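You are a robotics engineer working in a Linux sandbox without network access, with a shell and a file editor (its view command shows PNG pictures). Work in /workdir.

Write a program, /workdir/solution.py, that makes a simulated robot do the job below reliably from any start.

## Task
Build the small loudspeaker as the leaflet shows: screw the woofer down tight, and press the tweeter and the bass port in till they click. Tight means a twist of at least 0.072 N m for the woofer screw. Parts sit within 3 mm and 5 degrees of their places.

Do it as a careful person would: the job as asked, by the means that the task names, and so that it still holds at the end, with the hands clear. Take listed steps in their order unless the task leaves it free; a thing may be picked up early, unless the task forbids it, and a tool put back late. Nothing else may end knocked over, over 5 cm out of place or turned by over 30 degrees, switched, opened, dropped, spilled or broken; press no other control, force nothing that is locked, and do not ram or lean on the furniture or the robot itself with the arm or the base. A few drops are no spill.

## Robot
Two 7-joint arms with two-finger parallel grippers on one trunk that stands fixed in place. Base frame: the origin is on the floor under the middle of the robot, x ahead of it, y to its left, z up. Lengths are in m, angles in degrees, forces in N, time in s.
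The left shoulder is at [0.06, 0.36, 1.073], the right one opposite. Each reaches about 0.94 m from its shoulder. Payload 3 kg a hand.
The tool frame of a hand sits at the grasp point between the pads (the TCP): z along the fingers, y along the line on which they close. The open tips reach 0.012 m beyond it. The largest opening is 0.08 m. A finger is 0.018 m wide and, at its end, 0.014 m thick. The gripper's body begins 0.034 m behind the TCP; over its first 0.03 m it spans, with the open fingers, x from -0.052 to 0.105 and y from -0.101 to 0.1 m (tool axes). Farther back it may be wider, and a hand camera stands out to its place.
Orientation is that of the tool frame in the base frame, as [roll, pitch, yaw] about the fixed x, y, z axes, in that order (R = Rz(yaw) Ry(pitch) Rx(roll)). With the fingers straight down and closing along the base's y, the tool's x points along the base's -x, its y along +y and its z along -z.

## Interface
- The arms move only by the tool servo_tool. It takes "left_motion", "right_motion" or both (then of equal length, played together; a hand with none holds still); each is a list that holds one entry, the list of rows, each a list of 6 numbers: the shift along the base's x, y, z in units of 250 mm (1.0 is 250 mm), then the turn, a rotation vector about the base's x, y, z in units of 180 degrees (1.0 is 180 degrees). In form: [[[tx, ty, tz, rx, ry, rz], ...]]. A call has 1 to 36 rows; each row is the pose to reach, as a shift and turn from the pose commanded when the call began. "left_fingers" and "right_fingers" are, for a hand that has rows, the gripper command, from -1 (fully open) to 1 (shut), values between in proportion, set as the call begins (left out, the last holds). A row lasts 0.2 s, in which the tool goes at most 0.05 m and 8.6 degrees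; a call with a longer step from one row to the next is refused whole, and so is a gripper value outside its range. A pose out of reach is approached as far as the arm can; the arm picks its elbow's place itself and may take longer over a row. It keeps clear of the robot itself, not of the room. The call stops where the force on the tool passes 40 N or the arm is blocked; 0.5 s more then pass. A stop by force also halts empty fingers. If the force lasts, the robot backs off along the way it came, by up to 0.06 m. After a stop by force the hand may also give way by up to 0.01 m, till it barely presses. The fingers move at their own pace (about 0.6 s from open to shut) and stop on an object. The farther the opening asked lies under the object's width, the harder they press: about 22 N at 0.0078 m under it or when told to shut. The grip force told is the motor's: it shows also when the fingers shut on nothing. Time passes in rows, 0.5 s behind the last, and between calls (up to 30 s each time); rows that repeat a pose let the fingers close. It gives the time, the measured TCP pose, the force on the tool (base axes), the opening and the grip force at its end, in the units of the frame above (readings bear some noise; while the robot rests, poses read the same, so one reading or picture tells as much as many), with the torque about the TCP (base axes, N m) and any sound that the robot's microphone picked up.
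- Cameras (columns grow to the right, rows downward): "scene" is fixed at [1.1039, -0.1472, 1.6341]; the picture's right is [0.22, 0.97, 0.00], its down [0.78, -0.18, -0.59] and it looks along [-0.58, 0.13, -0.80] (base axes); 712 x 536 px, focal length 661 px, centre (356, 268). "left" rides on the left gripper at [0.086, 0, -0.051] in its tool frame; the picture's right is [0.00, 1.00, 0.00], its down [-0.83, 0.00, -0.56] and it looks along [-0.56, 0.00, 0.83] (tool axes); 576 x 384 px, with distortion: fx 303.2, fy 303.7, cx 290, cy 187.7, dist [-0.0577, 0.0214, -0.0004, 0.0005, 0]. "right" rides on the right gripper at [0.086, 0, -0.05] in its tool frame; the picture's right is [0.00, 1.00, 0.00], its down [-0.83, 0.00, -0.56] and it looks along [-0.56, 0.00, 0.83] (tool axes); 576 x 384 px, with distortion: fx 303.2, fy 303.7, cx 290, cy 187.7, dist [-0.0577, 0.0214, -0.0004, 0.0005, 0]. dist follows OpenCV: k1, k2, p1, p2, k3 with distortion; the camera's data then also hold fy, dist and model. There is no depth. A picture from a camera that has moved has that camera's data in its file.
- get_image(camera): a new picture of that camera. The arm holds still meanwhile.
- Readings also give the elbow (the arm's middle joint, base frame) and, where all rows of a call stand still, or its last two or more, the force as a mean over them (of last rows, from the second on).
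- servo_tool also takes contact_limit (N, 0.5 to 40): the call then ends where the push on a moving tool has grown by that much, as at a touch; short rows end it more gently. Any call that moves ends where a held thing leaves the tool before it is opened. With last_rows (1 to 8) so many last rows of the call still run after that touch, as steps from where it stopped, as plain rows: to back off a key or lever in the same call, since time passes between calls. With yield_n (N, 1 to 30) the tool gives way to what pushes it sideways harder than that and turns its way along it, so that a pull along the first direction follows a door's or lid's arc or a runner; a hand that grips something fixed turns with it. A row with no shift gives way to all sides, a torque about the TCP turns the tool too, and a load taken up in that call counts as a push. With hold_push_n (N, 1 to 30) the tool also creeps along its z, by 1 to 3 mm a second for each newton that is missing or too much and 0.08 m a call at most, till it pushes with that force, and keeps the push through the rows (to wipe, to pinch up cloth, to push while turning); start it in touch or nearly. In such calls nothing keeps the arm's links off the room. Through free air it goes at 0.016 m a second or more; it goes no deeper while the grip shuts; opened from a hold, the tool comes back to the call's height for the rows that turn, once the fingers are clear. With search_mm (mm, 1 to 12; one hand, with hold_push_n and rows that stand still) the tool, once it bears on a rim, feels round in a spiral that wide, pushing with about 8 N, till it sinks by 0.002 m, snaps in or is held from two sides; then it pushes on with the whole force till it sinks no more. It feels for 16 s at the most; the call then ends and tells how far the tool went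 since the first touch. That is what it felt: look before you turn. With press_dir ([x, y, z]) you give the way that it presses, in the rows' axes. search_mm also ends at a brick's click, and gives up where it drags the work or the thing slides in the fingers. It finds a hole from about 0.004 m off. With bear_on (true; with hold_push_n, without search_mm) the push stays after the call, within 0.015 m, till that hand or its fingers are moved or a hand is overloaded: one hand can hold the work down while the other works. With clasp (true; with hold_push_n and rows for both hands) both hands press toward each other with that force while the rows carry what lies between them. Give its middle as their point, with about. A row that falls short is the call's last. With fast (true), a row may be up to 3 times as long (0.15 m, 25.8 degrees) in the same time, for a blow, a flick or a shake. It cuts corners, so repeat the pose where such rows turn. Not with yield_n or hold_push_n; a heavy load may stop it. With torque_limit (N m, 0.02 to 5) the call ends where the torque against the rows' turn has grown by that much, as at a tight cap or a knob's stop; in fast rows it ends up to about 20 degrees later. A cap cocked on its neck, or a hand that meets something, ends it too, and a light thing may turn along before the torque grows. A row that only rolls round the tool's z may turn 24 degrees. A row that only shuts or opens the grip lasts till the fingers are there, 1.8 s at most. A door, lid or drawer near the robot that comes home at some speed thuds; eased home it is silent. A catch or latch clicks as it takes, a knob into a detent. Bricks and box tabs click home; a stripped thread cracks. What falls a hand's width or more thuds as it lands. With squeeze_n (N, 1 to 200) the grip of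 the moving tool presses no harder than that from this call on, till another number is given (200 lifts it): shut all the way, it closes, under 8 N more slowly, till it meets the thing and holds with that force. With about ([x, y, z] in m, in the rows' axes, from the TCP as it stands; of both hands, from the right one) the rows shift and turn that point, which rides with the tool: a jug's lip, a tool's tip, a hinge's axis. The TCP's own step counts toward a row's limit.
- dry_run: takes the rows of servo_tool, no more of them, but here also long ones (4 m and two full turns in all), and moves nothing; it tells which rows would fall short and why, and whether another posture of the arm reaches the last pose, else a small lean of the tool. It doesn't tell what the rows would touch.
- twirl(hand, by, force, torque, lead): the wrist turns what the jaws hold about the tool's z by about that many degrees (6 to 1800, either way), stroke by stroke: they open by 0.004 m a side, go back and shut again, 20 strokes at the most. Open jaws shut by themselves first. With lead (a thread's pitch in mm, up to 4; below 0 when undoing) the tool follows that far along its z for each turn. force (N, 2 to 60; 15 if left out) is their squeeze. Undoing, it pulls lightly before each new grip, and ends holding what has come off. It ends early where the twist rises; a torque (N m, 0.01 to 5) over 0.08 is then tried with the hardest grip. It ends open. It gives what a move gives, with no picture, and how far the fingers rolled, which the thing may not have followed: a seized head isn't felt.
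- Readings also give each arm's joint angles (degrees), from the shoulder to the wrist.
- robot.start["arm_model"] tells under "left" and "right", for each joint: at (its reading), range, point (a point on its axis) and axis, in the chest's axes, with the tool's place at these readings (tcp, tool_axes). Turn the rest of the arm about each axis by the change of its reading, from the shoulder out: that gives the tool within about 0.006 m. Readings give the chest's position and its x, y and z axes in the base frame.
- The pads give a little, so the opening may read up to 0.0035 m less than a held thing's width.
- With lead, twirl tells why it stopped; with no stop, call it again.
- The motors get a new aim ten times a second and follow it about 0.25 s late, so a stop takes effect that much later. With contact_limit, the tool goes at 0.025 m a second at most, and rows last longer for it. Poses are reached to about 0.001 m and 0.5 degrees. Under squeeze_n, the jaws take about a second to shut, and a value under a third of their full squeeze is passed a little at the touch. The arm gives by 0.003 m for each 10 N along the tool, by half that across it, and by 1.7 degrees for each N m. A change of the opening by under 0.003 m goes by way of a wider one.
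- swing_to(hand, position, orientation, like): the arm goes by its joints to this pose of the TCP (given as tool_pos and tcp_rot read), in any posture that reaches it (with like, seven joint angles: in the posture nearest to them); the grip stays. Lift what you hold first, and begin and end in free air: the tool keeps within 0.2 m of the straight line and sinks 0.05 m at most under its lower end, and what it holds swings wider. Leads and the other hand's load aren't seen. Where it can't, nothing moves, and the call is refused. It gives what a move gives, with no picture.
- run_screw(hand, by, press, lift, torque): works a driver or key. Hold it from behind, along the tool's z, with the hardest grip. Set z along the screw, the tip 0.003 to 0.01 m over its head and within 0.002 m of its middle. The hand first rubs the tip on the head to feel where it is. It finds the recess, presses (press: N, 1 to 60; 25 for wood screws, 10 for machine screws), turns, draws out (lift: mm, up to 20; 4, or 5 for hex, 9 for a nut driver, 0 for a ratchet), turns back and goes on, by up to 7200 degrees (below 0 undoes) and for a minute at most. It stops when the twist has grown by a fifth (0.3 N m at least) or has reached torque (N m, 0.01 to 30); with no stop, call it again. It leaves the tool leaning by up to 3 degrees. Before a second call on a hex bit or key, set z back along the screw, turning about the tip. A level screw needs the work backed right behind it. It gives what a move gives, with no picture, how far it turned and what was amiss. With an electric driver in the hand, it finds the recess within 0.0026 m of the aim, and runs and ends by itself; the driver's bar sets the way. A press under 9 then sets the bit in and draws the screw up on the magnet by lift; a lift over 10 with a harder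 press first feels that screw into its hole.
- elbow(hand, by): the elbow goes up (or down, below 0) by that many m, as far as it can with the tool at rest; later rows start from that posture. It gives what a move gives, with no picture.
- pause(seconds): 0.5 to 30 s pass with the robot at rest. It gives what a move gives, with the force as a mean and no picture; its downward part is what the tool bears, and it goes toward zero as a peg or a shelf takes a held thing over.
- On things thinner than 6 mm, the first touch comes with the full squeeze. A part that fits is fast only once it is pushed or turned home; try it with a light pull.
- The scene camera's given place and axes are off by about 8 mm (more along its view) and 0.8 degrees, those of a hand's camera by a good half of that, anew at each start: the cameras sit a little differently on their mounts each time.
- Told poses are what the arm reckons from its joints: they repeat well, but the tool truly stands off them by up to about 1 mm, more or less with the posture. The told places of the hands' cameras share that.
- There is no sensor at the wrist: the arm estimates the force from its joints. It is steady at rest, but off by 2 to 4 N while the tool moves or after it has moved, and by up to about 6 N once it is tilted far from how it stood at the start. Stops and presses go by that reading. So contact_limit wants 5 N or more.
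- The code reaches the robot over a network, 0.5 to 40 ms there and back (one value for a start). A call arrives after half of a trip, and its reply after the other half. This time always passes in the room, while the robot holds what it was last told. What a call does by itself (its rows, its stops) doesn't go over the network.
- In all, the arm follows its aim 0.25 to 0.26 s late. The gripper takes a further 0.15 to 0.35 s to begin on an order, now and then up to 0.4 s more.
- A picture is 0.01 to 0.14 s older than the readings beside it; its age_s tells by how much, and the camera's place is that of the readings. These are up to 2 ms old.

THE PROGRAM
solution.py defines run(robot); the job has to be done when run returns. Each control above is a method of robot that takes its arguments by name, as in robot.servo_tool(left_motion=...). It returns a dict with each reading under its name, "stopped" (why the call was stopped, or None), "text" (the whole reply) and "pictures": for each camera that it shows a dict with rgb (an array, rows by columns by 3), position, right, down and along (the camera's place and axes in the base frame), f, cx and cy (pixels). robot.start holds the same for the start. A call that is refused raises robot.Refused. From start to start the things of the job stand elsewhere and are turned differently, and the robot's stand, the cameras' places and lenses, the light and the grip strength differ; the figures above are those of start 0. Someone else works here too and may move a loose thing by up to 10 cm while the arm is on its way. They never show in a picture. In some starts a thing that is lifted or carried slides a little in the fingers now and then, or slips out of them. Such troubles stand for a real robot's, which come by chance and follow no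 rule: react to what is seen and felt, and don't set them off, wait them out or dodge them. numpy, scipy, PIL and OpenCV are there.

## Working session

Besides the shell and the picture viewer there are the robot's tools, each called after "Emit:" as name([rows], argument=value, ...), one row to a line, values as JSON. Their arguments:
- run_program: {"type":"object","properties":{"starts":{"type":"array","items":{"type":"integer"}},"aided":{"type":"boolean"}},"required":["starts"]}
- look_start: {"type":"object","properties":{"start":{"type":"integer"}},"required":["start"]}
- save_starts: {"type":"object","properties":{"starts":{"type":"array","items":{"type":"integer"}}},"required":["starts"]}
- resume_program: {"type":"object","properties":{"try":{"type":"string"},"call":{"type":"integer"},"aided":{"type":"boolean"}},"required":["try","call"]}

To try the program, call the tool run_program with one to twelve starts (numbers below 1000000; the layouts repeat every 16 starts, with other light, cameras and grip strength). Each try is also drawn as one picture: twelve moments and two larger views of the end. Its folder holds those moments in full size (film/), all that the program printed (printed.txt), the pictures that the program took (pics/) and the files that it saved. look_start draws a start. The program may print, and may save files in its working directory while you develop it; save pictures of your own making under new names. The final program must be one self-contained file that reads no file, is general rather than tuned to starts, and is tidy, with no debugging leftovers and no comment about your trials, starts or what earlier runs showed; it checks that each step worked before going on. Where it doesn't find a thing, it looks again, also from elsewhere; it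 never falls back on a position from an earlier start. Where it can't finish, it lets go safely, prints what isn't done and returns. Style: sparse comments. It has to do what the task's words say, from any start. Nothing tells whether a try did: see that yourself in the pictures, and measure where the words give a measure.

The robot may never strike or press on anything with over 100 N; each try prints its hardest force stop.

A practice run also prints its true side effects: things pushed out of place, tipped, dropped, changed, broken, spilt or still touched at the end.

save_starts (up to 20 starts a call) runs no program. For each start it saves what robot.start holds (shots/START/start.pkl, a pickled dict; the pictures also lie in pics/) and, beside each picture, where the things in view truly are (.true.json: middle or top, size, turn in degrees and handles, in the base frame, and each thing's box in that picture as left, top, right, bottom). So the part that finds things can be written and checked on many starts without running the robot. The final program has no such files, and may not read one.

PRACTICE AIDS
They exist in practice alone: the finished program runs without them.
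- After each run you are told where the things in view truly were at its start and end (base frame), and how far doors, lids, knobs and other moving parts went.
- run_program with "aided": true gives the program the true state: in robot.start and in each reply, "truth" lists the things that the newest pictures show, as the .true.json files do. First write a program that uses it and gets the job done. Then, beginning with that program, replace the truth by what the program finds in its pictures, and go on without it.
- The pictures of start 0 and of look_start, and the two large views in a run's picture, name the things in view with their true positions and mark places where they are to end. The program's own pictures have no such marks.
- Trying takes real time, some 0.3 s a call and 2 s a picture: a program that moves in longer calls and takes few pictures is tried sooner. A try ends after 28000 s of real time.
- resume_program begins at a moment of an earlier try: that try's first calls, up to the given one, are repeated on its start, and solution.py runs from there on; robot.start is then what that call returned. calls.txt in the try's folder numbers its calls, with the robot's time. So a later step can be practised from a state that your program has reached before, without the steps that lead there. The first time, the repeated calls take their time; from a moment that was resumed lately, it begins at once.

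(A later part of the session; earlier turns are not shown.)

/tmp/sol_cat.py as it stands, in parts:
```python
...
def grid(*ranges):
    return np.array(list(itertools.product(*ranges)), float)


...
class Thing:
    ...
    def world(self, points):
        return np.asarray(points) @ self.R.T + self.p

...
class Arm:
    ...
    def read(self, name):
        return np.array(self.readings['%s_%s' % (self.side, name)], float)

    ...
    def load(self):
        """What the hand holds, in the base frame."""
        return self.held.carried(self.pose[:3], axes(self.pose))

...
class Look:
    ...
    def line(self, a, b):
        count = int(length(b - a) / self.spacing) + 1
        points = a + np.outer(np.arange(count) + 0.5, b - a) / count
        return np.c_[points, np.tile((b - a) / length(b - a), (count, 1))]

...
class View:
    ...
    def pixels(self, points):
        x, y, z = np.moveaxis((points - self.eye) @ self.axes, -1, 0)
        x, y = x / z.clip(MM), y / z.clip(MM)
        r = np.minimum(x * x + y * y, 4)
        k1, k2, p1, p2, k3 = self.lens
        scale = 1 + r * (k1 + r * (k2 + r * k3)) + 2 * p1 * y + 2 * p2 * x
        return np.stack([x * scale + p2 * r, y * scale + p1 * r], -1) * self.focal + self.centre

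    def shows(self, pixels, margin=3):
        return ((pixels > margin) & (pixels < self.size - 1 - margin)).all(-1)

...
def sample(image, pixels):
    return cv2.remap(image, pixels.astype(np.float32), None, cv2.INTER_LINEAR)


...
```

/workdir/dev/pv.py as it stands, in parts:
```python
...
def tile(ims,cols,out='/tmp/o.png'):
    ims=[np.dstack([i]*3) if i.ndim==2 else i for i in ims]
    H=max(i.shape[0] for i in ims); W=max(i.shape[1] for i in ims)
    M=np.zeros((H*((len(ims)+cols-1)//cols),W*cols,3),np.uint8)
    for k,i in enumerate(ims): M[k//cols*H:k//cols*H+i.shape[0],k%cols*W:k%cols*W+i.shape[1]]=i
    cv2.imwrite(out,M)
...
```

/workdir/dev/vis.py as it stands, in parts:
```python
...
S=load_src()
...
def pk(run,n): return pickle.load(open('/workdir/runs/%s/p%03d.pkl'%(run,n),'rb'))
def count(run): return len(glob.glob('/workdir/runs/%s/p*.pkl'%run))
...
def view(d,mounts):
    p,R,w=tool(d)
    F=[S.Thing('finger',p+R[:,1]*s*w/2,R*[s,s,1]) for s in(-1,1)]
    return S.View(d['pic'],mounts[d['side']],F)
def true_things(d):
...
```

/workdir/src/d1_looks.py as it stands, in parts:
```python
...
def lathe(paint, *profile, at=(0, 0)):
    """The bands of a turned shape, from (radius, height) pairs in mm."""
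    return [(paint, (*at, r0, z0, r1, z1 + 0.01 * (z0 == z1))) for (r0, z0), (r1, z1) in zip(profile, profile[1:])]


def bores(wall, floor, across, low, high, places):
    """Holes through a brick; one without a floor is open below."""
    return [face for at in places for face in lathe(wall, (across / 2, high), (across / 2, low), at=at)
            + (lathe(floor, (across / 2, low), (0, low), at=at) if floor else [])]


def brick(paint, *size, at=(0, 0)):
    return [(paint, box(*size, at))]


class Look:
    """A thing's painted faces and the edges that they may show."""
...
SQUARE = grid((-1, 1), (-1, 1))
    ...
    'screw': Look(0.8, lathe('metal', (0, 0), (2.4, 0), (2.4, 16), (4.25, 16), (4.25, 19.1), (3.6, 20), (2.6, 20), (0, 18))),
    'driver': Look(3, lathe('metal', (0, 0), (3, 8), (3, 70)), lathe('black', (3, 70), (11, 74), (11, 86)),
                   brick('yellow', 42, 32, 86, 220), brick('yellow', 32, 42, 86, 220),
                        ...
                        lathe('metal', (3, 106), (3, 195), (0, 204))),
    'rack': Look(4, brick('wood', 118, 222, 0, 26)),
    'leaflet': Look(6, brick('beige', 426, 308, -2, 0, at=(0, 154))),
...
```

```bash
cd /workdir && for f in dev/vis.py dev/cal.py dev/dims.py dev/ov.py dev/pv.py dev/tw.py dev/aided_eyes.py dev/harness.py dev/fake.py; do echo "=== $f"; cat $f; done; ls runs | tail -20; ls shots; ls runs/035_start27 | head -20
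```

```text
=== dev/vis.py
import sys; sys.path.insert(0,'/workdir/dev')
from tw import *; import cv2,os; from pv import tile
S=load_src()
np.set_printoptions(precision=2,suppress=True,linewidth=170)
MID={'cabinet':.05,'woofer':.023,'tweeter':.0125,'port':.0325,'screw':.01,'stand':.035,'block':.012,'hand driver':.015,'leaflet':.133,'driver':.153,'rack':.013}
KIND['valve rack']='rack'
def pk(run,n): return pickle.load(open('/workdir/runs/%s/p%03d.pkl'%(run,n),'rb'))
def count(run): return len(glob.glob('/workdir/runs/%s/p*.pkl'%run))
def tool(d):
    L=d['last']; s=d['side']; return np.array(L[s+'_tool_pos']),S.Rotation.from_euler('xyz',L[s+'_tcp_rot'],degrees=True).as_matrix(),L[s+'_grip_width']
def view(d,mounts):
    p,R,w=tool(d)
    F=[S.Thing('finger',p+R[:,1]*s*w/2,R*[s,s,1]) for s in(-1,1)]
    return S.View(d['pic'],mounts[d['side']],F)
def true_things(d):
    out=[]
    for t in d['last']['truth']:
        k=KIND.get(t['name'])
        if not k: continue
        p=np.array(t['centre'])-S.UP*MID[k]; R=S.turn(t['yaw'])
        if abs(p[2]-.73)<.0011: p[2]=.73
        if k=='driver':
            sh=[x for x in d['last']['truth'] if x['name'].endswith('shaft')]
            if sh: p=np.array(sh[0]['pivot'])
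        if k=='hand driver': p=p-R[:,0]*0.102+S.UP*.0155; R=R@S.turn(0,90)
        if k=='leaflet': p=p-R[:,1]*0.0965; R=R@S.turn(0,0,60)
        th=S.Thing(k,p,R); th.true_tilt=t.get('tilt',0); out.append(th)
    return out
def overlay(v,things,sel=None,k=2,crop=None,gain=1,raw=None):
    im=cv2.resize(np.clip((v.rgb if raw is None else raw)[...,::-1]*gain,0,255).astype(np.uint8),None,fx=k,fy=k,interpolation=cv2.INTER_CUBIC); A=[]
    for t in sel or things:
        e=S.Edges(v,t,[o for o in things if o is not t])
        if not len(e): continue
        o,s=e.peaks(); m=(s*np.exp(-.5*o**2)).max(1); A.append(e.at)
        for u,x in zip(e.at,m): cv2.circle(im,tuple(int(c) for c in np.round((u+.5)*k-.5)),1 if k>1.5 else 0,(0,255,0) if x>.4 else (0,0,255),-1)
    if crop and A:
        A=np.vstack(A); c=((A.min(0)+A.max(0))/2*k).astype(int); im=cv2.copyMakeBorder(im,crop,crop,crop,crop,0); im=im[c[1]+crop//2:c[1]+crop*3//2,c[0]+crop//2:c[0]+crop*3//2]
    return np.ascontiguousarray(im[::-1,::-1])
=== dev/cal.py
from vis import *
runs=sorted(os.path.basename(r) for r in glob.glob('/workdir/runs/0[23][0-9]_start*') if count(os.path.basename(r))>=17 and os.path.basename(r)>='034')
out={}
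for run in runs:
    M={'left':np.zeros(6),'right':np.zeros(6)}; D=[pk(run,n) for n in range(1,18)]; V=[view(d,M) for d in D]
    T=[]
    for d in D:
        for t in true_things(d):
            if not any(o.kind==t.kind and S.length(o.p-t.p)<.01 for o in T): T.append(t)
    cab=[t for t in T if t.kind=='cabinet'][0]; O=[t for t in T if t is not cab]; t0=time.time()
    c=S.calibrated(cab,V[:9],O,12); m1=np.concatenate([M['left'],M['right']]).copy()
    c=S.calibrated(c,V,O,6); c=S.calibrated(c,V,O,2); u=np.repeat([1000,57.3],3)
    res=[]
    for v in V[9:]:
        f,sc,n=S.refine(c,[v],O,S.spread_of(3,3,3,0,0,1)); res.append([*(f.p-c.p)*1000,f.yaw-c.yaw,sc])
    res=np.array(res)
    print(run,'cab',(c.p-cab.p)[:2]*1000,round(c.yaw-cab.yaw,1),'L',M['left']*u,'R',M['right']*u,'far-all',np.abs((m1-np.r_[M['left'],M['right']])*np.r_[u,u]).max().round(1),'rms',np.sqrt((res[:,:4]**2).mean(0)),'sc',res[:,4].min().round(2),round(time.time()-t0,1))
    out[run]=(M,(c.p,c.R),[(t.kind,t.p,t.R) for t in O])
pickle.dump(out,open('/workdir/dev/cal.pkl','wb'))
=== dev/dims.py
# residuals of model edges, per edge group: dims.py kind [tagfilter]
from vis import *
from collections import defaultdict
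C=pickle.load(open('/workdir/dev/cal.pkl','rb')); kind=sys.argv[1]; tagf=sys.argv[2] if len(sys.argv)>2 else ''
G=defaultdict(list); look=S.LOOKS[kind]; ims=[]; poses=[]; scores=[]
for run,(M,c,O) in C.items():
    for n in range(1,count(run)+1):
        d=pk(run,n)
        if d['side']=='scene' or not any(f in d['tag'] for f in tagf.split(',')): continue
        T=true_things(d); v=None
        for t in T:
            if t.kind!=kind or t.true_tilt>1: continue
            v=v or view(d,M); O=[o for o in T if o is not t]
            big=kind in('hand driver','rack','leaflet','stand','block')
            f,sc,k=S.refine(t,[v],O,S.spread_of(*([.5,.5,.2,0,0,.5] if big else [1,1,.3,0,0,1])))
            if k<30 or sc<.2: continue
            scores.append(sc)
            e=S.Edges(v,f,O); o,s=e.peaks(); w=s*np.exp(-.5*(o/4)**2); j=w.argmax(1); i=np.arange(len(e)); off=o[i,j]; ok=w[i,j]>.2
            L=(e.points-f.p)@f.R*1000; pull=e.pulls(f.p,f.R)[:,:3]/1000
            for l,p,x,g,m in zip(L,pull,off,ok,s[i,j]):
                key=None
                for b in look.bands*1000:
                    r=np.hypot(*(l[:2]-b[:2]))
                    for (rr,zz) in (b[2:4],b[4:6]):
                        if abs(r-rr)<.01 and abs(l[2]-zz)<.02: key=('circ',round(rr,1),round(zz,1)); row=[p[:2]@(l[:2]-b[:2])/r,0,p[2]]
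                if key is None:
                  for b in look.bands*1000:
                    r=np.hypot(*(l[:2]-b[:2]))
                    if min(b[3],b[5])<l[2]<max(b[3],b[5]) and abs(r-(b[2]+(b[4]-b[2])*(l[2]-b[3])/(b[5]-b[3])))<.01: key=('limb',round(b[2],1),round(b[3],1)); row=[p[:2]@(l[:2]-b[:2])/r,0,0]
                if key is None:
                  for m_,h in zip(look.middles*1000,look.halves*1000):
                    q=l-m_; on=np.abs(np.abs(q)-h)<.01
                    if on.sum()==2 and (np.abs(q)<h+.01).all(): key=('edge',*[(round(abs(l[a]) if a<2 else l[a],1) if on[a] else '-') for a in range(3)]); row=p*on*[np.sign(q[0]),np.sign(q[1]),1]
                G[key].append([*row,x,g])
print(kind,'fits',len(scores),'score',np.percentile(scores,[5,50,95]))
for key,rows in sorted(G.items(),key=str):
    A=np.array(rows,float); found=A[:,4].mean(); A=A[A[:,4]>0]
    if len(A)<60 or key is None: continue
    x=np.zeros(3)
    for it in range(20):
        r=A[:,3]-A[:,:3]@x; w=1/(1+(r/.8)**2); x=np.linalg.solve((A[:,:3].T*w)@A[:,:3]+np.eye(3)*2,(A[:,:3].T*w)@A[:,3])
    print(' '.join(map(str,key)).ljust(26),'n',len(A),'found %.2f'%found,'d(r|x,y,z)',x,'mad %.2f'%np.median(np.abs(r)))
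=== dev/ov.py
# ov.py cols k crop gain run/n:kind[:fit] ...
from vis import *
C=pickle.load(open('/workdir/dev/cal.pkl','rb')); ims=[]
cols,k,crop,gain=int(sys.argv[1]),float(sys.argv[2]),int(sys.argv[3]),float(sys.argv[4])
for a in sys.argv[5:]:
    rn,kind,*rest=a.split(':'); run,n=rn.split('/'); run=[r for r in C if r.endswith('start'+run)][0]; d=pk(run,int(n)); v=view(d,C[run][0]); T=true_things(d)
    c=[t for t in T if t.kind==kind]; t=min(c,key=lambda t:S.length(t.p-tool(d)[0])); O=[o for o in T if o is not t]
    f,sc,_=S.refine(t,[v],O,S.spread_of(1,1,.3,0,0,1)) if rest!=['no'] else (t,0,0)
    g=d['pic']['rgb'].astype(float); g=255*(g/255)**(1/gain)
    im=overlay(v,O+[f],[f],k=k,crop=crop,raw=g); cv2.putText(im,'%s %.2f'%(a,sc),(3,14),0,.5,(255,0,0),1); ims.append(im)
tile(ims,cols)
=== dev/pv.py
import sys,cv2,pickle,numpy as np
# pv.py run cols n[:x0,y0,x1,y1[:scale]] ...  (upright coordinates)
def show(run,cols,specs,out='/tmp/o.png'):
    ims=[]
    for s in specs:
        a=s.split(':'); r=run
        if '/' in a[0]: r,a[0]=a[0].split('/')
        d=pickle.load(open('/workdir/runs/%s/p%03d.pkl'%(r,int(a[0])),'rb')); im=d['pic']['rgb'][...,::-1]
        if d['side']!='scene': im=im[::-1,::-1]
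        if len(a)>1 and a[1]: x0,y0,x1,y1=map(int,a[1].split(',')); im=im[y0:y1,x0:x1]
        k=float(a[2]) if len(a)>2 else 1
        im=cv2.resize(im,None,fx=k,fy=k,interpolation=cv2.INTER_CUBIC); cv2.putText(im,a[0]+d['side'][0],(3,14),0,.5,(0,0,255),1); ims.append(im)
    tile(ims,cols,out)
def tile(ims,cols,out='/tmp/o.png'):
    ims=[np.dstack([i]*3) if i.ndim==2 else i for i in ims]
    H=max(i.shape[0] for i in ims); W=max(i.shape[1] for i in ims)
    M=np.zeros((H*((len(ims)+cols-1)//cols),W*cols,3),np.uint8)
    for k,i in enumerate(ims): M[k//cols*H:k//cols*H+i.shape[0],k%cols*W:k%cols*W+i.shape[1]]=i
    cv2.imwrite(out,M)
if __name__=='__main__': show(sys.argv[1],int(sys.argv[2]),sys.argv[3:])
=== dev/tw.py
import sys,json,pickle,time,glob
import numpy as np
def load_src(*names):
    g={'__name__':'sol'}
    import types; m=types.ModuleType('sol'); sys.modules['sol']=m
    src=''.join(open(f).read() for f in sorted(glob.glob('/workdir/src/*.py')) if not names or f.split('/')[-1][0] in names)
    open('/tmp/sol_cat.py','w').write(src)
    exec(compile(src,'/tmp/sol_cat.py','exec'),m.__dict__); return m
def truth(s):
    seen={}
    for c in ['scene','left','right']:
        for t in json.load(open(f'/workdir/shots/{s}/pics/000_{c}.true.json'))['things']:
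            seen[(t['name'],tuple(t['centre']))]=t
    return list(seen.values())
SH={5:.1,6:.1,7:.05,10:.1,13:.1}
KIND={'loudspeaker cabinet':'cabinet','woofer':'woofer','tweeter':'tweeter','bass port':'port','woofer screw':'screw','yellow screwdriver block':'stand','woofer screw block':'block','cross screwdriver':'hand driver','loudspeaker leaflet':'leaflet','electric cross screwdriver':'driver'}
def world(S,s):
    sh=SH.get(s%16,0); W=[]
    for t in truth(s%16):
        k=KIND.get(t['name'])
        if not k: continue
        p=np.array([*t['centre'][:2],0.73]); R=S.turn(t['yaw'])
        if k=='driver': p[2]=0.736
        if k=='hand driver': p=p-R[:,0]*0.048
        if k=='leaflet':
            W.append(S.Thing('wall',p+[0,0.15,0])); p=p-R[:,1]*0.0965; R=R@S.turn(0,0,60)
        W.append(S.Thing(k,p,R))
    have={t.kind for t in W}
    if 'stand' not in have:
        d=[t for t in W if t.kind=='driver']
        if not d: d=[S.Thing('driver',np.array([.75,.11+sh,.736]))]; W+=d
        W.append(S.Thing('stand',d[0].p*[1,1,0]+[0,0,.73],d[0].R))
    if 'block' not in have: W.append(S.Thing('block',np.array([.715,-.027+sh,.73])))
    if 'hand driver' not in have: W.append(S.Thing('hand driver',np.array([.692,-.1+sh,.73])))
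    W+=[S.Thing('rack',np.array([.933,-.012+sh,.73])),S.Thing('table',np.array([1.025,0,.73]))]
    return W

def topview(S,W,name):
    import cv2
    im=np.full((520,640,3),255,np.uint8); f=lambda p:np.int32(np.c_[(p[:,0]-.3)*900,(.36-p[:,1])*900])
    for t in W:
        if t.kind in('table','wall'): continue
        for sol in S.SOLIDS[t.kind]:
            P=t.world(sol.surface()); P=P[P[:,2]>.729]
            cv2.polylines(im,[cv2.convexHull(f(P))],True,(0,0,255) if t.kind=='screw' else (0,0,0),1)
        cv2.putText(im,t.kind[:4],tuple(map(int,f(t.p[None])[0])),0,.4,(200,0,0),1)
    cv2.putText(im,name,(10,20),0,.7,(0,0,0),2); return im
=== dev/aided_eyes.py


KIND={'loudspeaker cabinet':'cabinet','woofer':'woofer','tweeter':'tweeter','bass port':'port','woofer screw':'screw','yellow screwdriver block':'stand','woofer screw block':'block','cross screwdriver':'hand driver','loudspeaker leaflet':'leaflet','electric cross screwdriver':'driver','valve rack':'rack'}
MID={'cabinet':.05,'woofer':.023,'tweeter':.0125,'port':.0325,'screw':.01,'stand':.035,'block':.012,'hand driver':.015,'leaflet':.133,'driver':.153,'rack':.013}
class Eyes:
    def __init__(s,job): s.job=job; s.seen=[]
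    def truth(s):
        out=[]
        for t in s.job.readings['truth']:
            k=KIND.get(t['name'])
            if not k: continue
            p=np.array(t['centre'])-UP*MID[k]; R=turn(t['yaw'])
            if abs(p[2]-.73)<.0011: p[2]=.73
            if k=='driver':
                sh=[x for x in s.job.readings['truth'] if x['name'].endswith('shaft')]
                if sh: p=np.array(sh[0]['pivot'])
                elif t.get('tilt',0): continue
            if k=='hand driver': p=p-R[:,0]*0.048
            if k=='leaflet':
                out.append(Thing('wall',np.r_[p[0],max(p[1]+0.15,0.51),p[2]])); p=p-R[:,1]*0.0965; R=R@turn(0,0,60)
            th=Thing(k,p,R); th.true_tilt=t.get('tilt',0); out.append(th)
        return out
    def add_view(s,arm):
        arm.picture()
        for t in s.truth():
            if not any(o.kind==t.kind and length(o.p-t.p)<0.01 for o in s.seen): s.seen.append(t)
    def find_cabinet(s,arm):
        s.add_view(arm); s.job.things=[t for t in s.seen if t.kind=='cabinet']
    def map_things(s): s.job.things=[t for t in s.seen if t.kind!='rack']+[Thing('table',np.array([1.025,0,.73])),Thing('rack',np.array([.933,[t for t in s.seen if t.kind=='block'][0].p[1]+.015,.73]))]
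    def calibrate(s): pass
    def update(s,thing):
        c=[t for t in s.truth() if t.kind==thing.kind]
        if not c: print('not in truth',thing.kind); return
        t=min(c,key=lambda t:length(t.p-thing.p))
        if length(t.p-thing.p)>0.003 or t.true_tilt>3: print('!! CHANGED',thing.kind,thing.p.round(4),'->',t.p.round(4),'tilt',t.true_tilt,'t',s.job.readings['t'])
        if t.true_tilt>20: raise Trouble('fallen '+thing.kind)
        if length(t.p-thing.p)>0.0012 or thing.kind=='cabinet' and abs(t.yaw-thing.yaw)>0.7: thing.p,thing.R=t.p,t.R
    def locate(s,arm,thing):
        arm.picture(); s.update(thing)
        for o in s.job.things:
            if o is not thing and o.kind not in ('screw','table','wall','rack') and any(t.kind==o.kind for t in s.truth()): s.update(o)
    def locate_held(s,arm):
        s.locate(arm,s.job.one('cabinet')); t=arm.load; R=t.R; s.update(t); t.R=R if t.kind!='woofer' else t.R
        arm.held=t.within(arm.pose[:3],axes(arm.pose))
    def screw_near(s,hole):
        P=s.job.one('cabinet').world([*SCREW_HOLES[hole],.1])
        return [t for t in s.job.readings['truth'] if t['name']=='woofer screw' and length(t['centre']-P)<0.015]
    def screw_height(s,arm,hole):
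        arm.picture(); x=[(t['centre'][2],t['tilt']) for t in s.screw_near(hole)]; x==[(.832,0)] or print('screw in hole',hole,x)
    def screw_yaw(s,hole): return [int(t['yaw']) for t in s.screw_near(hole)]
=== dev/harness.py


import pickle, sys, traceback
class Recorder:
    def __init__(s,robot): s._r=robot; s.start=robot.start; s.Refused=robot.Refused; s.n=0; s.k=0; s.job=None
    def __getattr__(s,name):
        f=getattr(s._r,name)
        def call(**kw):
            o=f(**kw); s.k+=1
            fr=sys._getframe(1); names=[]
            while fr and fr.f_code.co_name!='run': names.append(fr.f_code.co_name); fr=fr.f_back
            tag='<'.join(n for n in names if n not in('servo','picture','build'))
            extra=[x[:110] for x in o['text'].split('\n') if x.startswith(('heard','stopped','row','left hand','right hand')) or 'short' in x]
            side=kw.get('hand') or ('left' if 'left_motion' in kw else 'right')
            if name=='get_image':
                s.n+=1; j=s.job
                pickle.dump({'pic':o['pictures'][kw['camera']],'side':kw['camera'],'tag':tag,'call':s.k,'last':{k:v for k,v in {**j.readings,**o}.items() if k not in('pictures','arm_model')},
                    'things':[(t.kind,t.p,t.R) for t in j.things],'held':[(a.held.kind,a.held.p,a.held.R) if a.held else None for a in j.arms],'state':(set(j.filled),set(j.tight),set(j.fitted))},open('p%03d.pkl'%s.n,'wb'))
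                LOG.write('%d pic %d %s %s\n'%(s.k,s.n,kw['camera'],tag))
            else: LOG.write('%d t%s %s %s %s %s w%s F%s q%s %s\n'%(s.k,o['t'],side[0],tag,o[side+'_tool_pos'],o[side+'_tcp_rot'],o[side+'_grip_width'],o[side+'_wrist_force'],[round(x) for x in o[side+'_joint angles']],extra or ''))
            if extra and 'as much as was asked' not in ' '.join(extra) and extra!=['heard: snap']: print('  call',s.k,tag[:30],[x[:70] for x in extra])
            LOG.flush()
            return o
        return call
def run(robot):
    global LOG
    LOG=open('log.txt','w'); rec=Recorder(robot); job=rec.job=Job(rec)
    try: job.build()
    except Trouble as e:
        print('TROUBLE',e,'call',rec.k); print([f.name for f in traceback.extract_tb(e.__traceback__)][2:])
        rec.get_image(camera='scene')
=== dev/fake.py
# kinematic stand-in for the robot: checks planning only
import sys,traceback; sys.path.insert(0,'/workdir/dev')
from tw import *
S=load_src('a','b','c','e'); Rot=S.Rotation
class Eyes:
    def __init__(s,job): s.job=job
    def find_cabinet(s,arm): s.job.things=[t for t in W if t.kind=='cabinet']
    def map_things(s): s.job.things=list(W)
    def __getattr__(s,n): return lambda *a,**k: None
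S.Eyes=Eyes
class Fake:
    def __init__(s,n):
        s.start=pickle.load(open(f'/workdir/shots/{n}/start.pkl','rb')); s.n=0; s.worst={}
    def get_image(s,camera): return {'pictures':{camera:None}}
    def swing_to(s,hand,**k):
        arm=getattr(s.job,hand); q=np.radians([0,-10,0,110,0,80,0]); q,ok=arm.chain.solve(arm.pose[None],q,arm.pose); return {hand+'_joint angles':np.degrees(q[0])}
    def servo_tool(s,**kw):
        s.n+=1; side='left' if 'left_motion' in kw else 'right'; arm=getattr(s.job,side)
        p0=arm.pose; q=arm.joints; last=p0; out={'stopped':None,'text':'snap'}
        for row in np.array(kw[side+'_motion'][0]):
            R=Rot.from_rotvec(row[3:]*np.pi).as_matrix()@S.axes(p0); pose=arm.unwound(np.r_[p0[:3]+row[:3]*.25,Rot.from_matrix(R@S.DOWN).as_euler('ZYX',degrees=True)])
            assert np.linalg.norm(pose[:3]-last[:3])<=0.05 and np.degrees(Rot.from_matrix(R@S.axes(last).T).magnitude())<=8.6
            if np.abs(pose-last).max()>1e-6:
                qq,ok=arm.chain.solve(pose[None],q,last); q=qq[0]
                if not ok[0]: s.worst[sys._getframe(3).f_code.co_name]=(side,pose.round(2).tolist())
            last=pose
        out[side+'_tool_pos']=last[:3]; out[side+'_tcp_rot']=Rot.from_matrix(S.axes(last)).as_euler('xyz',degrees=True); out[side+'_joint angles']=np.degrees(q)
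        if side+'_fingers' in kw:
            w=(1-kw[side+'_fingers'])*0.04
            if w==0:
                f=sys._getframe(3); w=S.GRIPS[f.f_locals['thing'].kind].width/1000; print(side[0]+':'+f.f_locals['thing'].kind,last[3:].round().astype(int).tolist(),end=' ')
            out[side+'_grip_width']=w; out[side+'_grasp_force']=20
        return out
for n in map(int,sys.argv[1:]) if len(sys.argv)>1 else range(16):
    W=world(S,n)
    for t in W:
        if t.kind=='wall': t.p[1]=max(t.p[1],0.51)
    r=Fake(n); r.job=S.Job(r); t0=time.time(); r.job.drive=lambda arm,hole,j=r.job: j.travel(arm,S.shifted(j.way_to_place(arm,j.one('cabinet').world([*S.SCREW_HOLES[hole],.112]),range(0,360,15))[0],S.UP*0.014))
    print('\n==',n,end=' ')
    try: r.job.build()
    except S.Trouble as e: print('TROUBLE',e,[f.name for f in traceback.extract_tb(e.__traceback__)][2:])
    print('calls',r.n,'time',round(time.time()-t0),r.worst,flush=True)
029_start0
030_start1
030_start2
030_start3
030_start4
031_start1
032_start1
033_start1
034_start10
034_start5
034_start6
034_start7
034_start8
034_start9
035_start27
035_start28
035_start29
035_start30
035_start31
035_start37
0
1
10
11
12
13
14
15
2
3
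4
5
6
7
8
9
calls.txt
film
film.png
log.txt
p001.pkl
p002.pkl
p003.pkl
p004.pkl
p005.pkl
p006.pkl
p007.pkl
p008.pkl
p009.pkl
p010.pkl
p011.pkl
p012.pkl
p013.pkl
p014.pkl
p015.pkl
p016.pkl
```

View /workdir/start0/pics/000_scene.png

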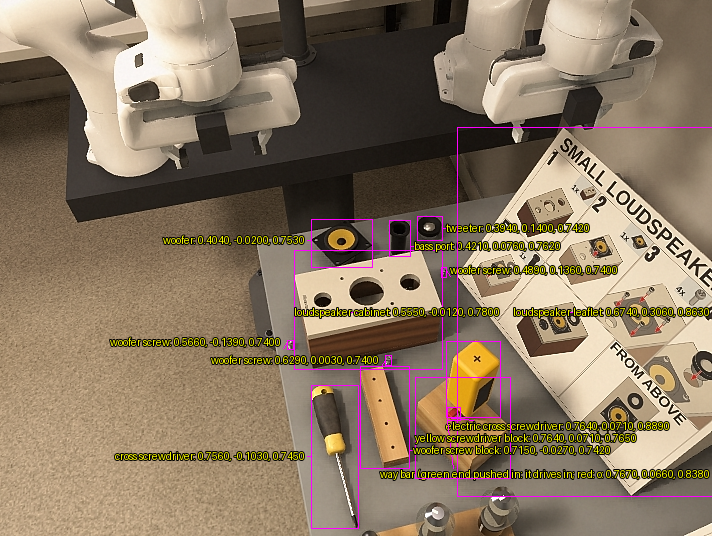

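```bash
cd /workdir && python dev/pv.py 035_start27 3 1::0.8 2::0.8 3::0.8 4::0.8 5::0.8 6::0.8 7::0.8 8::0.8 9::0.8; cat tab.py | head -30
```

```text
import json,glob,pickle,sys
for s in range(16):
    seen={}
    for c in ['scene','left','right']:
        d=json.load(open(f'shots/{s}/pics/000_{c}.true.json'))
        for t in d['things']:
            k=(t['name'],tuple(t.get('centre',[])))
            seen.setdefault(k,[t,[]])[1].append(c[0] if 'box' in t else '('+c[0]+')')
    d=pickle.load(open(f'shots/{s}/start.pkl','rb'))
    print('==',s,d['pictures']['scene']['position'],d['pictures']['scene']['f'],d['left_tool_pos'],d['right_tool_pos'],d['chest position'])
    for k,(t,c) in sorted(seen.items()):
        if 'shaft' in k[0]: continue
        print('  ',k[0][:28].ljust(28),t.get('centre'),t.get('size',''),t.get('yaw',t.get('axis')),t.get('tilt',t.get('now')),''.join(c))
```

View /tmp/o.png

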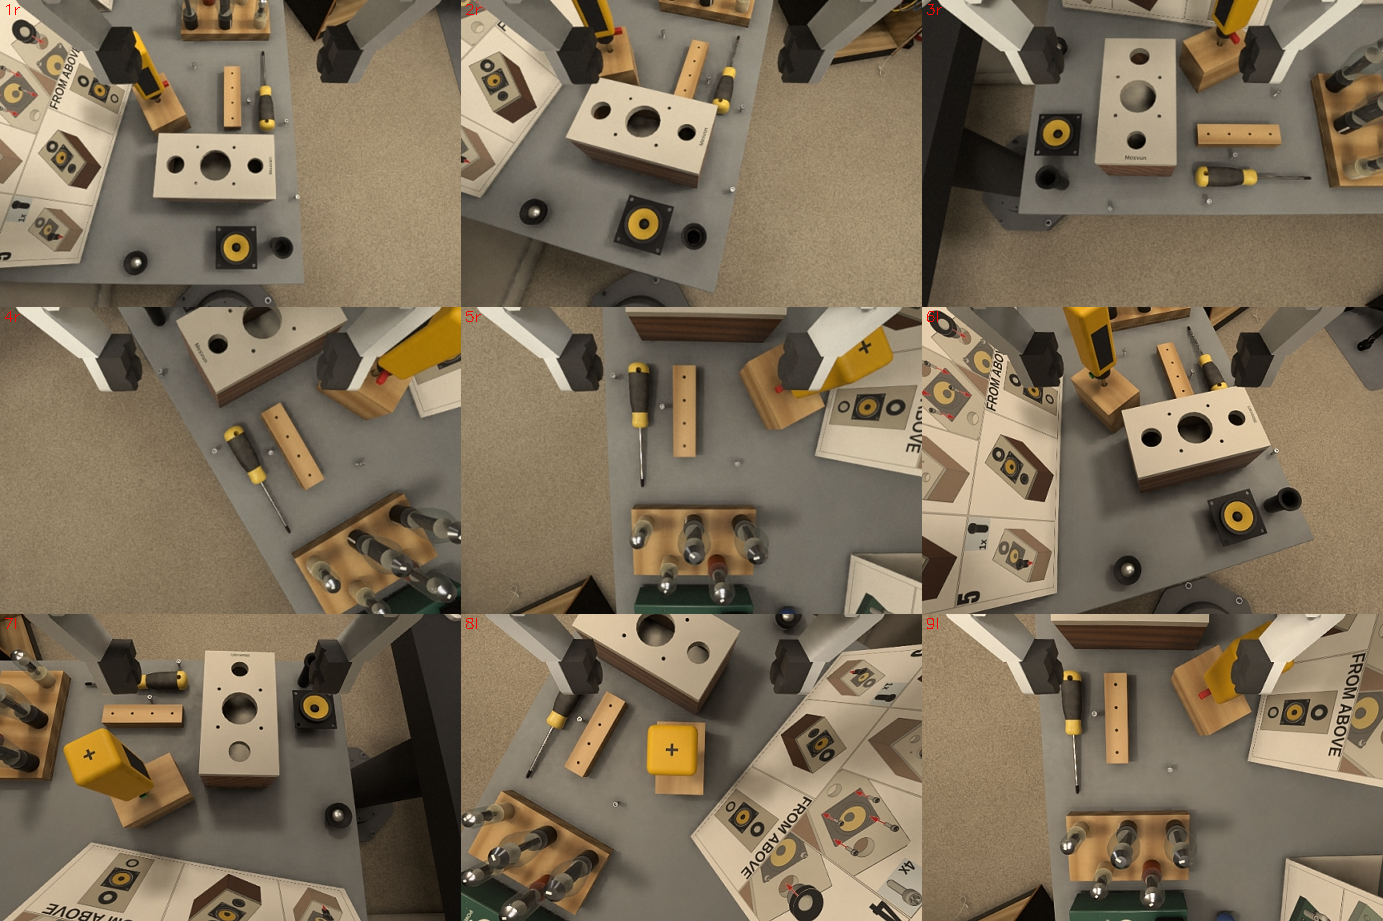

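```bash
cd /workdir && grep pic runs/035_start27/log.txt | awk '{print $3,$4,$5}' | tr '\n' ';'; echo; grep pic runs/035_start30/log.txt | awk '{print $3,$4,$5}' | tr '\n' ';'
```

```text
1 right add_view<find_cabinet<overview;2 right add_view<survey;3 right add_view<survey;4 right add_view<survey;5 right add_view<survey;6 left add_view<survey;7 left add_view<survey;8 left add_view<survey;9 left add_view<survey;10 left add_view<calibrate;11 left add_view<calibrate;12 left add_view<calibrate;13 left add_view<calibrate;14 right add_view<calibrate;15 right add_view<calibrate;16 right add_view<calibrate;17 right add_view<calibrate;18 right locate<take<fit;19 right take<fit;20 right locate<locate_held<aim<fit;21 right locate<take<set_screw<set_screws;22 right take<set_screw<set_screws;23 right locate<locate_held<aim<set_screw<set_screws;24 right screw_height<set_screw<set_screws;25 right locate<take<set_screw<set_screws;26 right take<set_screw<set_screws;27 right locate<locate_held<aim<set_screw<set_screws;28 right screw_height<set_screw<set_screws;29 right locate<take<set_screw<set_screws;30 right take<set_screw<set_screws;31 right locate<locate_held<aim<set_screw<set_screws;32 right screw_height<set_screw<set_screws;33 right locate<take<set_screw<set_screws;34 right take<set_screw<set_screws;35 right locate<locate_held<aim<set_screw<set_screws;36 right screw_height<set_screw<set_screws;37 left locate<take<drive_screws;38 left take<drive_screws;39 left locate<locate_held<aim<drive<drive_screws;40 left locate<locate_held<aim<drive<drive_screws;41 left locate<locate_held<aim<drive<drive_screws;42 left locate<locate_held<aim<drive<drive_screws;43 left locate<locate_held<aim<drive_screws;44 left locate<take<fit;45 left locate<take<fit;46 right locate<take<fit;47 right take<fit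;48 right locate<locate_held<aim<fit;49 right locate<press_home;50 right press_home;51 right locate<take<fit;52 right take<fit;53 right locate<locate_held<aim<fit;54 right locate<press_home;55 right press_home;
1 right add_view<find_cabinet<overview;2 right add_view<survey;3 right add_view<survey;4 right add_view<survey;5 right add_view<survey;6 left add_view<survey;7 left add_view<survey;8 left add_view<survey;9 left add_view<survey;10 left add_view<calibrate;11 left add_view<calibrate;12 left add_view<calibrate;13 left add_view<calibrate;14 right add_view<calibrate;15 right add_view<calibrate;16 right add_view<calibrate;17 right add_view<calibrate;18 right locate<take<fit;19 right take<fit;20 right locate<locate_held<aim<fit;21 left locate<take<set_screw<set_screws;22 left take<set_screw<set_screws;23 left locate<locate_held<aim<set_screw<set_screws;24 left screw_height<set_screw<set_screws;25 right locate<take<set_screw<set_screws;26 right take<set_screw<set_screws;27 right locate<locate_held<aim<set_screw<set_screws;28 right screw_height<set_screw<set_screws;29 left locate<take<set_screw<set_screws;30 left take<set_screw<set_screws;31 left locate<locate_held<aim<set_screw<set_screws;32 left screw_height<set_screw<set_screws;33 right locate<take<set_screw<set_screws;34 right take<set_screw<set_screws;35 right locate<locate_held<aim<set_screw<set_screws;36 right screw_height<set_screw<set_screws;37 left locate<take<drive_screws;38 left take<drive_screws;39 left locate<locate_held<aim<drive<drive_screws;40 left locate<locate_held<aim<drive<drive_screws;41 left locate<locate_held<aim<drive<drive_screws;42 left locate<locate_held<aim<drive<drive_screws;43 left locate<locate_held<aim<drive_screws;44 left locate<take<fit;45 left take<fit;46 left locate<locate_held<aim<fit;47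 left locate<press_home;48 left press_home;49 left locate<take<fit;50 left take<fit;51 left locate<locate_held<aim<fit;52 left locate<press_home;53 left press_home;
```

```bash
cd /workdir && python dev/pv.py 035_start27 3 37::0.8 39::0.8 43::0.8 10::0.8 12::0.8 16::0.8
```

```text
(no output)
```

View /tmp/o.png

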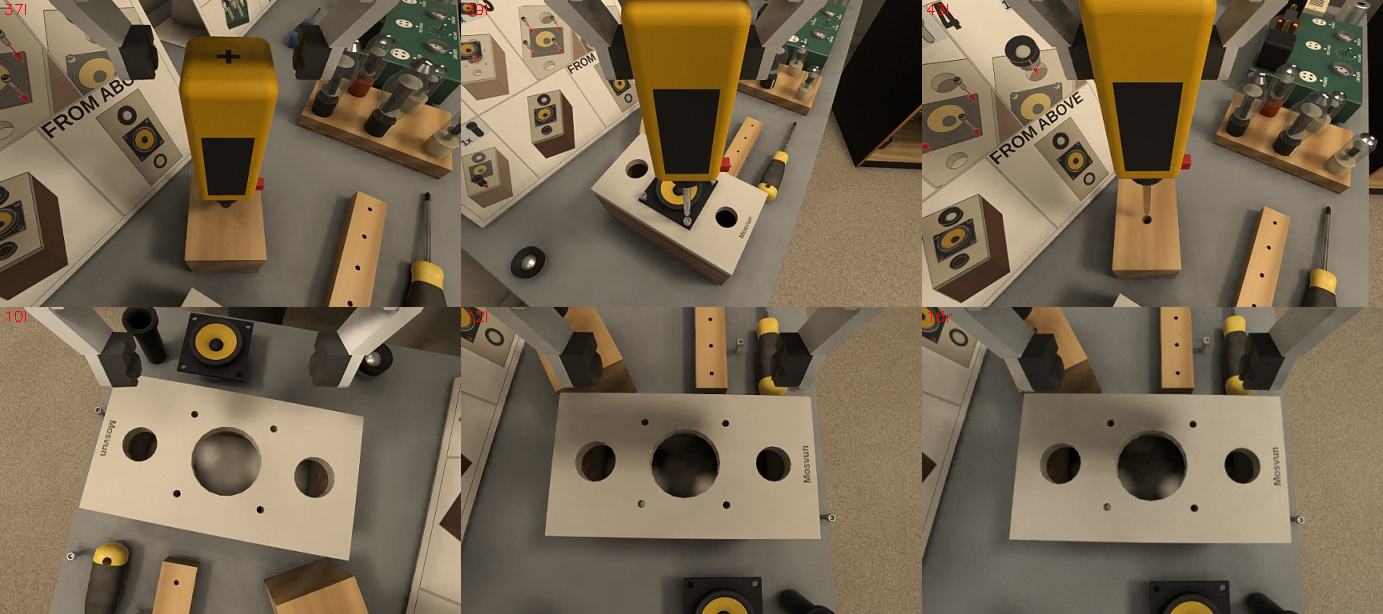

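```bash
cd /workdir && cat > dev/rect.py <<'EOF'
# rectified planes of the driver
from vis import *
C=pickle.load(open('/workdir/dev/cal.pkl','rb')); ims=[]
def plane(v,t,off,axis,raw,k=3):
    e=(v.eye-t.p)@t.R; s=np.sign(e[axis])
    u,z=np.meshgrid(np.arange(-35*k,35*k)/k,np.arange(225*k,-5*k,-1)/k)
    P=np.zeros(u.shape+(3,)); P[...,axis]=s*off; P[...,1-axis]=u; P[...,2]=z
    im=S.sample(raw,v.pixels(t.world(P/1000)))[...,::-1].copy()
    im=(255*(im/255.)**.7).astype(np.uint8)
    for zz in range(0,225,10): cv2.line(im,(0,(225-zz)*k),(12 if zz%50 else 25,(225-zz)*k),(0,0,255),1); zz%20 or cv2.putText(im,str(zz),(14,(225-zz)*k+4),0,.35,(0,0,255),1)
    for uu in range(-30,31,10): cv2.line(im,((35+uu)*k,0),((35+uu)*k,12),(0,0,255),1)
    return im
for a in sys.argv[1:]:
    rn,off=a.split(':'); run,n=rn.split('/'); run=[r for r in C if r.endswith('start'+run)][0]; d=pk(run,int(n)); v=view(d,C[run][0]); t=[t for t in true_things(d) if t.kind=='driver'][0]
    e=(v.eye-t.p)@t.R; ax=int(abs(e[1])>abs(e[0])); print(a,e*1000,ax)
    ims.append(plane(v,t,float(off),ax,d['pic']['rgb']))
tile(ims,len(ims))
EOF
cd dev && python - <<'EOF'
from vis import *
C=pickle.load(open('/workdir/dev/cal.pkl','rb'))
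out=[]
for run in C:
  for n in range(1,count(run)+1):
    d=pk(run,n)
    if d['side']=='scene': continue
    T=[t for t in true_things(d) if t.kind=='driver']
    if not T: continue
    t=T[0]; v=view(d,C[run][0]); e=(v.eye-t.p)@t.R*1000
    if v.shows(v.pixels(t.world([[0,0,.06],[0,0,.17]]))).all() and e[2]<260 and t.true_tilt<1 and min(abs(e[:2]))<.4*max(abs(e[:2])) and 'drive' not in d['tag']: out.append((run[9:],n,e.round().astype(int).tolist()))
print(out)
EOF
```

```text
[('37', 15, [-74, -233, 236])]
```

```bash
cd /workdir/dev && python rect.py 37/15:21 37/15:0 27/37:21 27/37:0 27/43:0 27/43:21
```

```text
37/15:21 [ -74.07 -233.14  236.27] 1
37/15:0 [ -74.07 -233.14  236.27] 1
27/37:21 [-95.14  -0.41 282.9 ] 0
27/37:0 [-95.14  -0.41 282.9 ] 0
27/43:0 [-95.52   0.76 248.69] 0
27/43:21 [-95.52   0.76 248.69] 0
```

View /tmp/o.png

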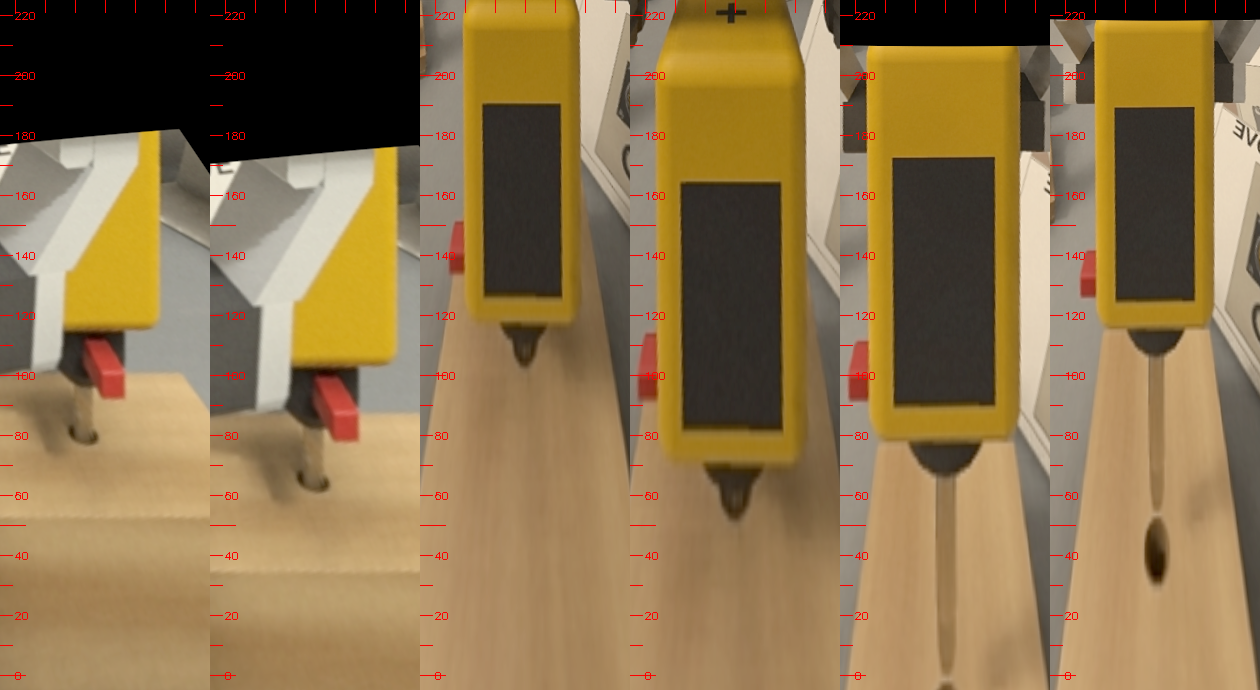

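```bash
cd /workdir && python - <<'EOF'
import re
s=open('src/d1_looks.py').read()
a=s.index("    'driver': Look("); b=s.index("    'rack': Look(")
s=s[:a]+"""    'driver': Look(2.5, lathe('metal', (0, 0), (2.9, 5.5), (2.9, 86)), lathe('black', (2.9, 86), (14, 86), (14, 116)),
                   brick('yellow', 42, 32, 116, 219), brick('yellow', 32, 42, 116, 219),
                   *[lathe('yellow', (0, 116), (5, 116), (5, 219), (0, 219), at=at) for at in SQUARE * 16],
                   brick('black', 42.6, 26.6, 125, 190), brick('red', 7, 20, 98, 106, at=(0, -23))),
    'stand': Look(3, brick('wood', 105, 70, 0, 70), bores('hole', 'hole', 10, 60, 70, [(0, 0)])),
    'block': Look(3, brick('wood', 144, 36, 0, 24), bores('hole', 'hole', 4.7, 14, 24, grid((-54, -18, 18, 54), (0,)))),
    'hand driver': Look(3, lathe('yellow', (0, 0), (9, 1), (14, 8), (16, 18)),
                        lathe('black', (16, 18), (16, 45), (11, 78)), lathe('yellow', (11, 78), (12, 98), (3, 103)),
                        lathe('metal', (2.5, 103), (2.5, 195), (0, 204))),
"""+s[b:]
open('src/d1_looks.py','w').write(s)
EOF
cd dev; python dims.py driver ""; python dims.py rack ""; python ov.py 4 1.2 400 1.3 27/37:driver 27/43:driver 27/7:driver 27/8:driver
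```

```text
driver fits 224 score [0.35 0.54 0.74]
circ 14.0 86.0             n 1973 found 0.81 d(r|x,y,z) [-0.4   0.    4.59] mad 1.08
circ 2.9 5.5               n 357 found 0.78 d(r|x,y,z) [-0.41  0.   -1.12] mad 1.16
circ 5.0 116.0             n 1179 found 0.98 d(r|x,y,z) [-0.63  0.   -0.98] mad 0.41
circ 5.0 219.0             n 438 found 0.89 d(r|x,y,z) [-1.04  0.   -1.56] mad 1.03
edge - 21.0 116.0          n 1482 found 0.99 d(r|x,y,z) [ 0.   -0.17 -0.79] mad 0.39
edge - 21.0 219.0          n 794 found 0.96 d(r|x,y,z) [ 0.   -0.42 -2.82] mad 1.30
edge - 33.0 106.0          n 240 found 0.99 d(r|x,y,z) [ 0.   -2.19  0.66] mad 0.43
edge - 33.0 98.0           n 311 found 0.98 d(r|x,y,z) [ 0.   -1.54  0.41] mad 0.48
edge 21.0 - 116.0          n 1619 found 0.94 d(r|x,y,z) [-0.24  0.   -1.2 ] mad 0.55
edge 21.0 - 219.0          n 735 found 1.00 d(r|x,y,z) [-0.7  0.  -1.6] mad 0.88
edge 21.3 - 125.0          n 1407 found 0.95 d(r|x,y,z) [0.53 0.   0.78] mad 0.35
edge 21.3 13.3 -           n 5083 found 0.96 d(r|x,y,z) [-0.12 -0.13  0.  ] mad 0.25
edge 3.5 - 106.0           n 874 found 0.83 d(r|x,y,z) [0.03 0.   0.47] mad 0.47
edge 3.5 - 98.0            n 1063 found 0.85 d(r|x,y,z) [0.74 0.   0.4 ] mad 0.50
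edge 3.5 33.0 -            n 707 found 0.89 d(r|x,y,z) [ 0.24 -2.08  0.  ] mad 0.41
limb 14.0 86.0             n 679 found 0.85 d(r|x,y,z) [0.09 0.   0.  ] mad 0.67
limb 2.9 5.5               n 3131 found 0.85 d(r|x,y,z) [0.19 0.   0.  ] mad 0.90
limb 5.0 116.0             n 9457 found 0.96 d(r|x,y,z) [-0.19  0.    0.  ] mad 0.34
rack fits 5 score [0.22 0.33 0.42]
edge 59.0 - 0.0            n 206 found 0.99 d(r|x,y,z) [0.21 0.   0.34] mad 0.42
```

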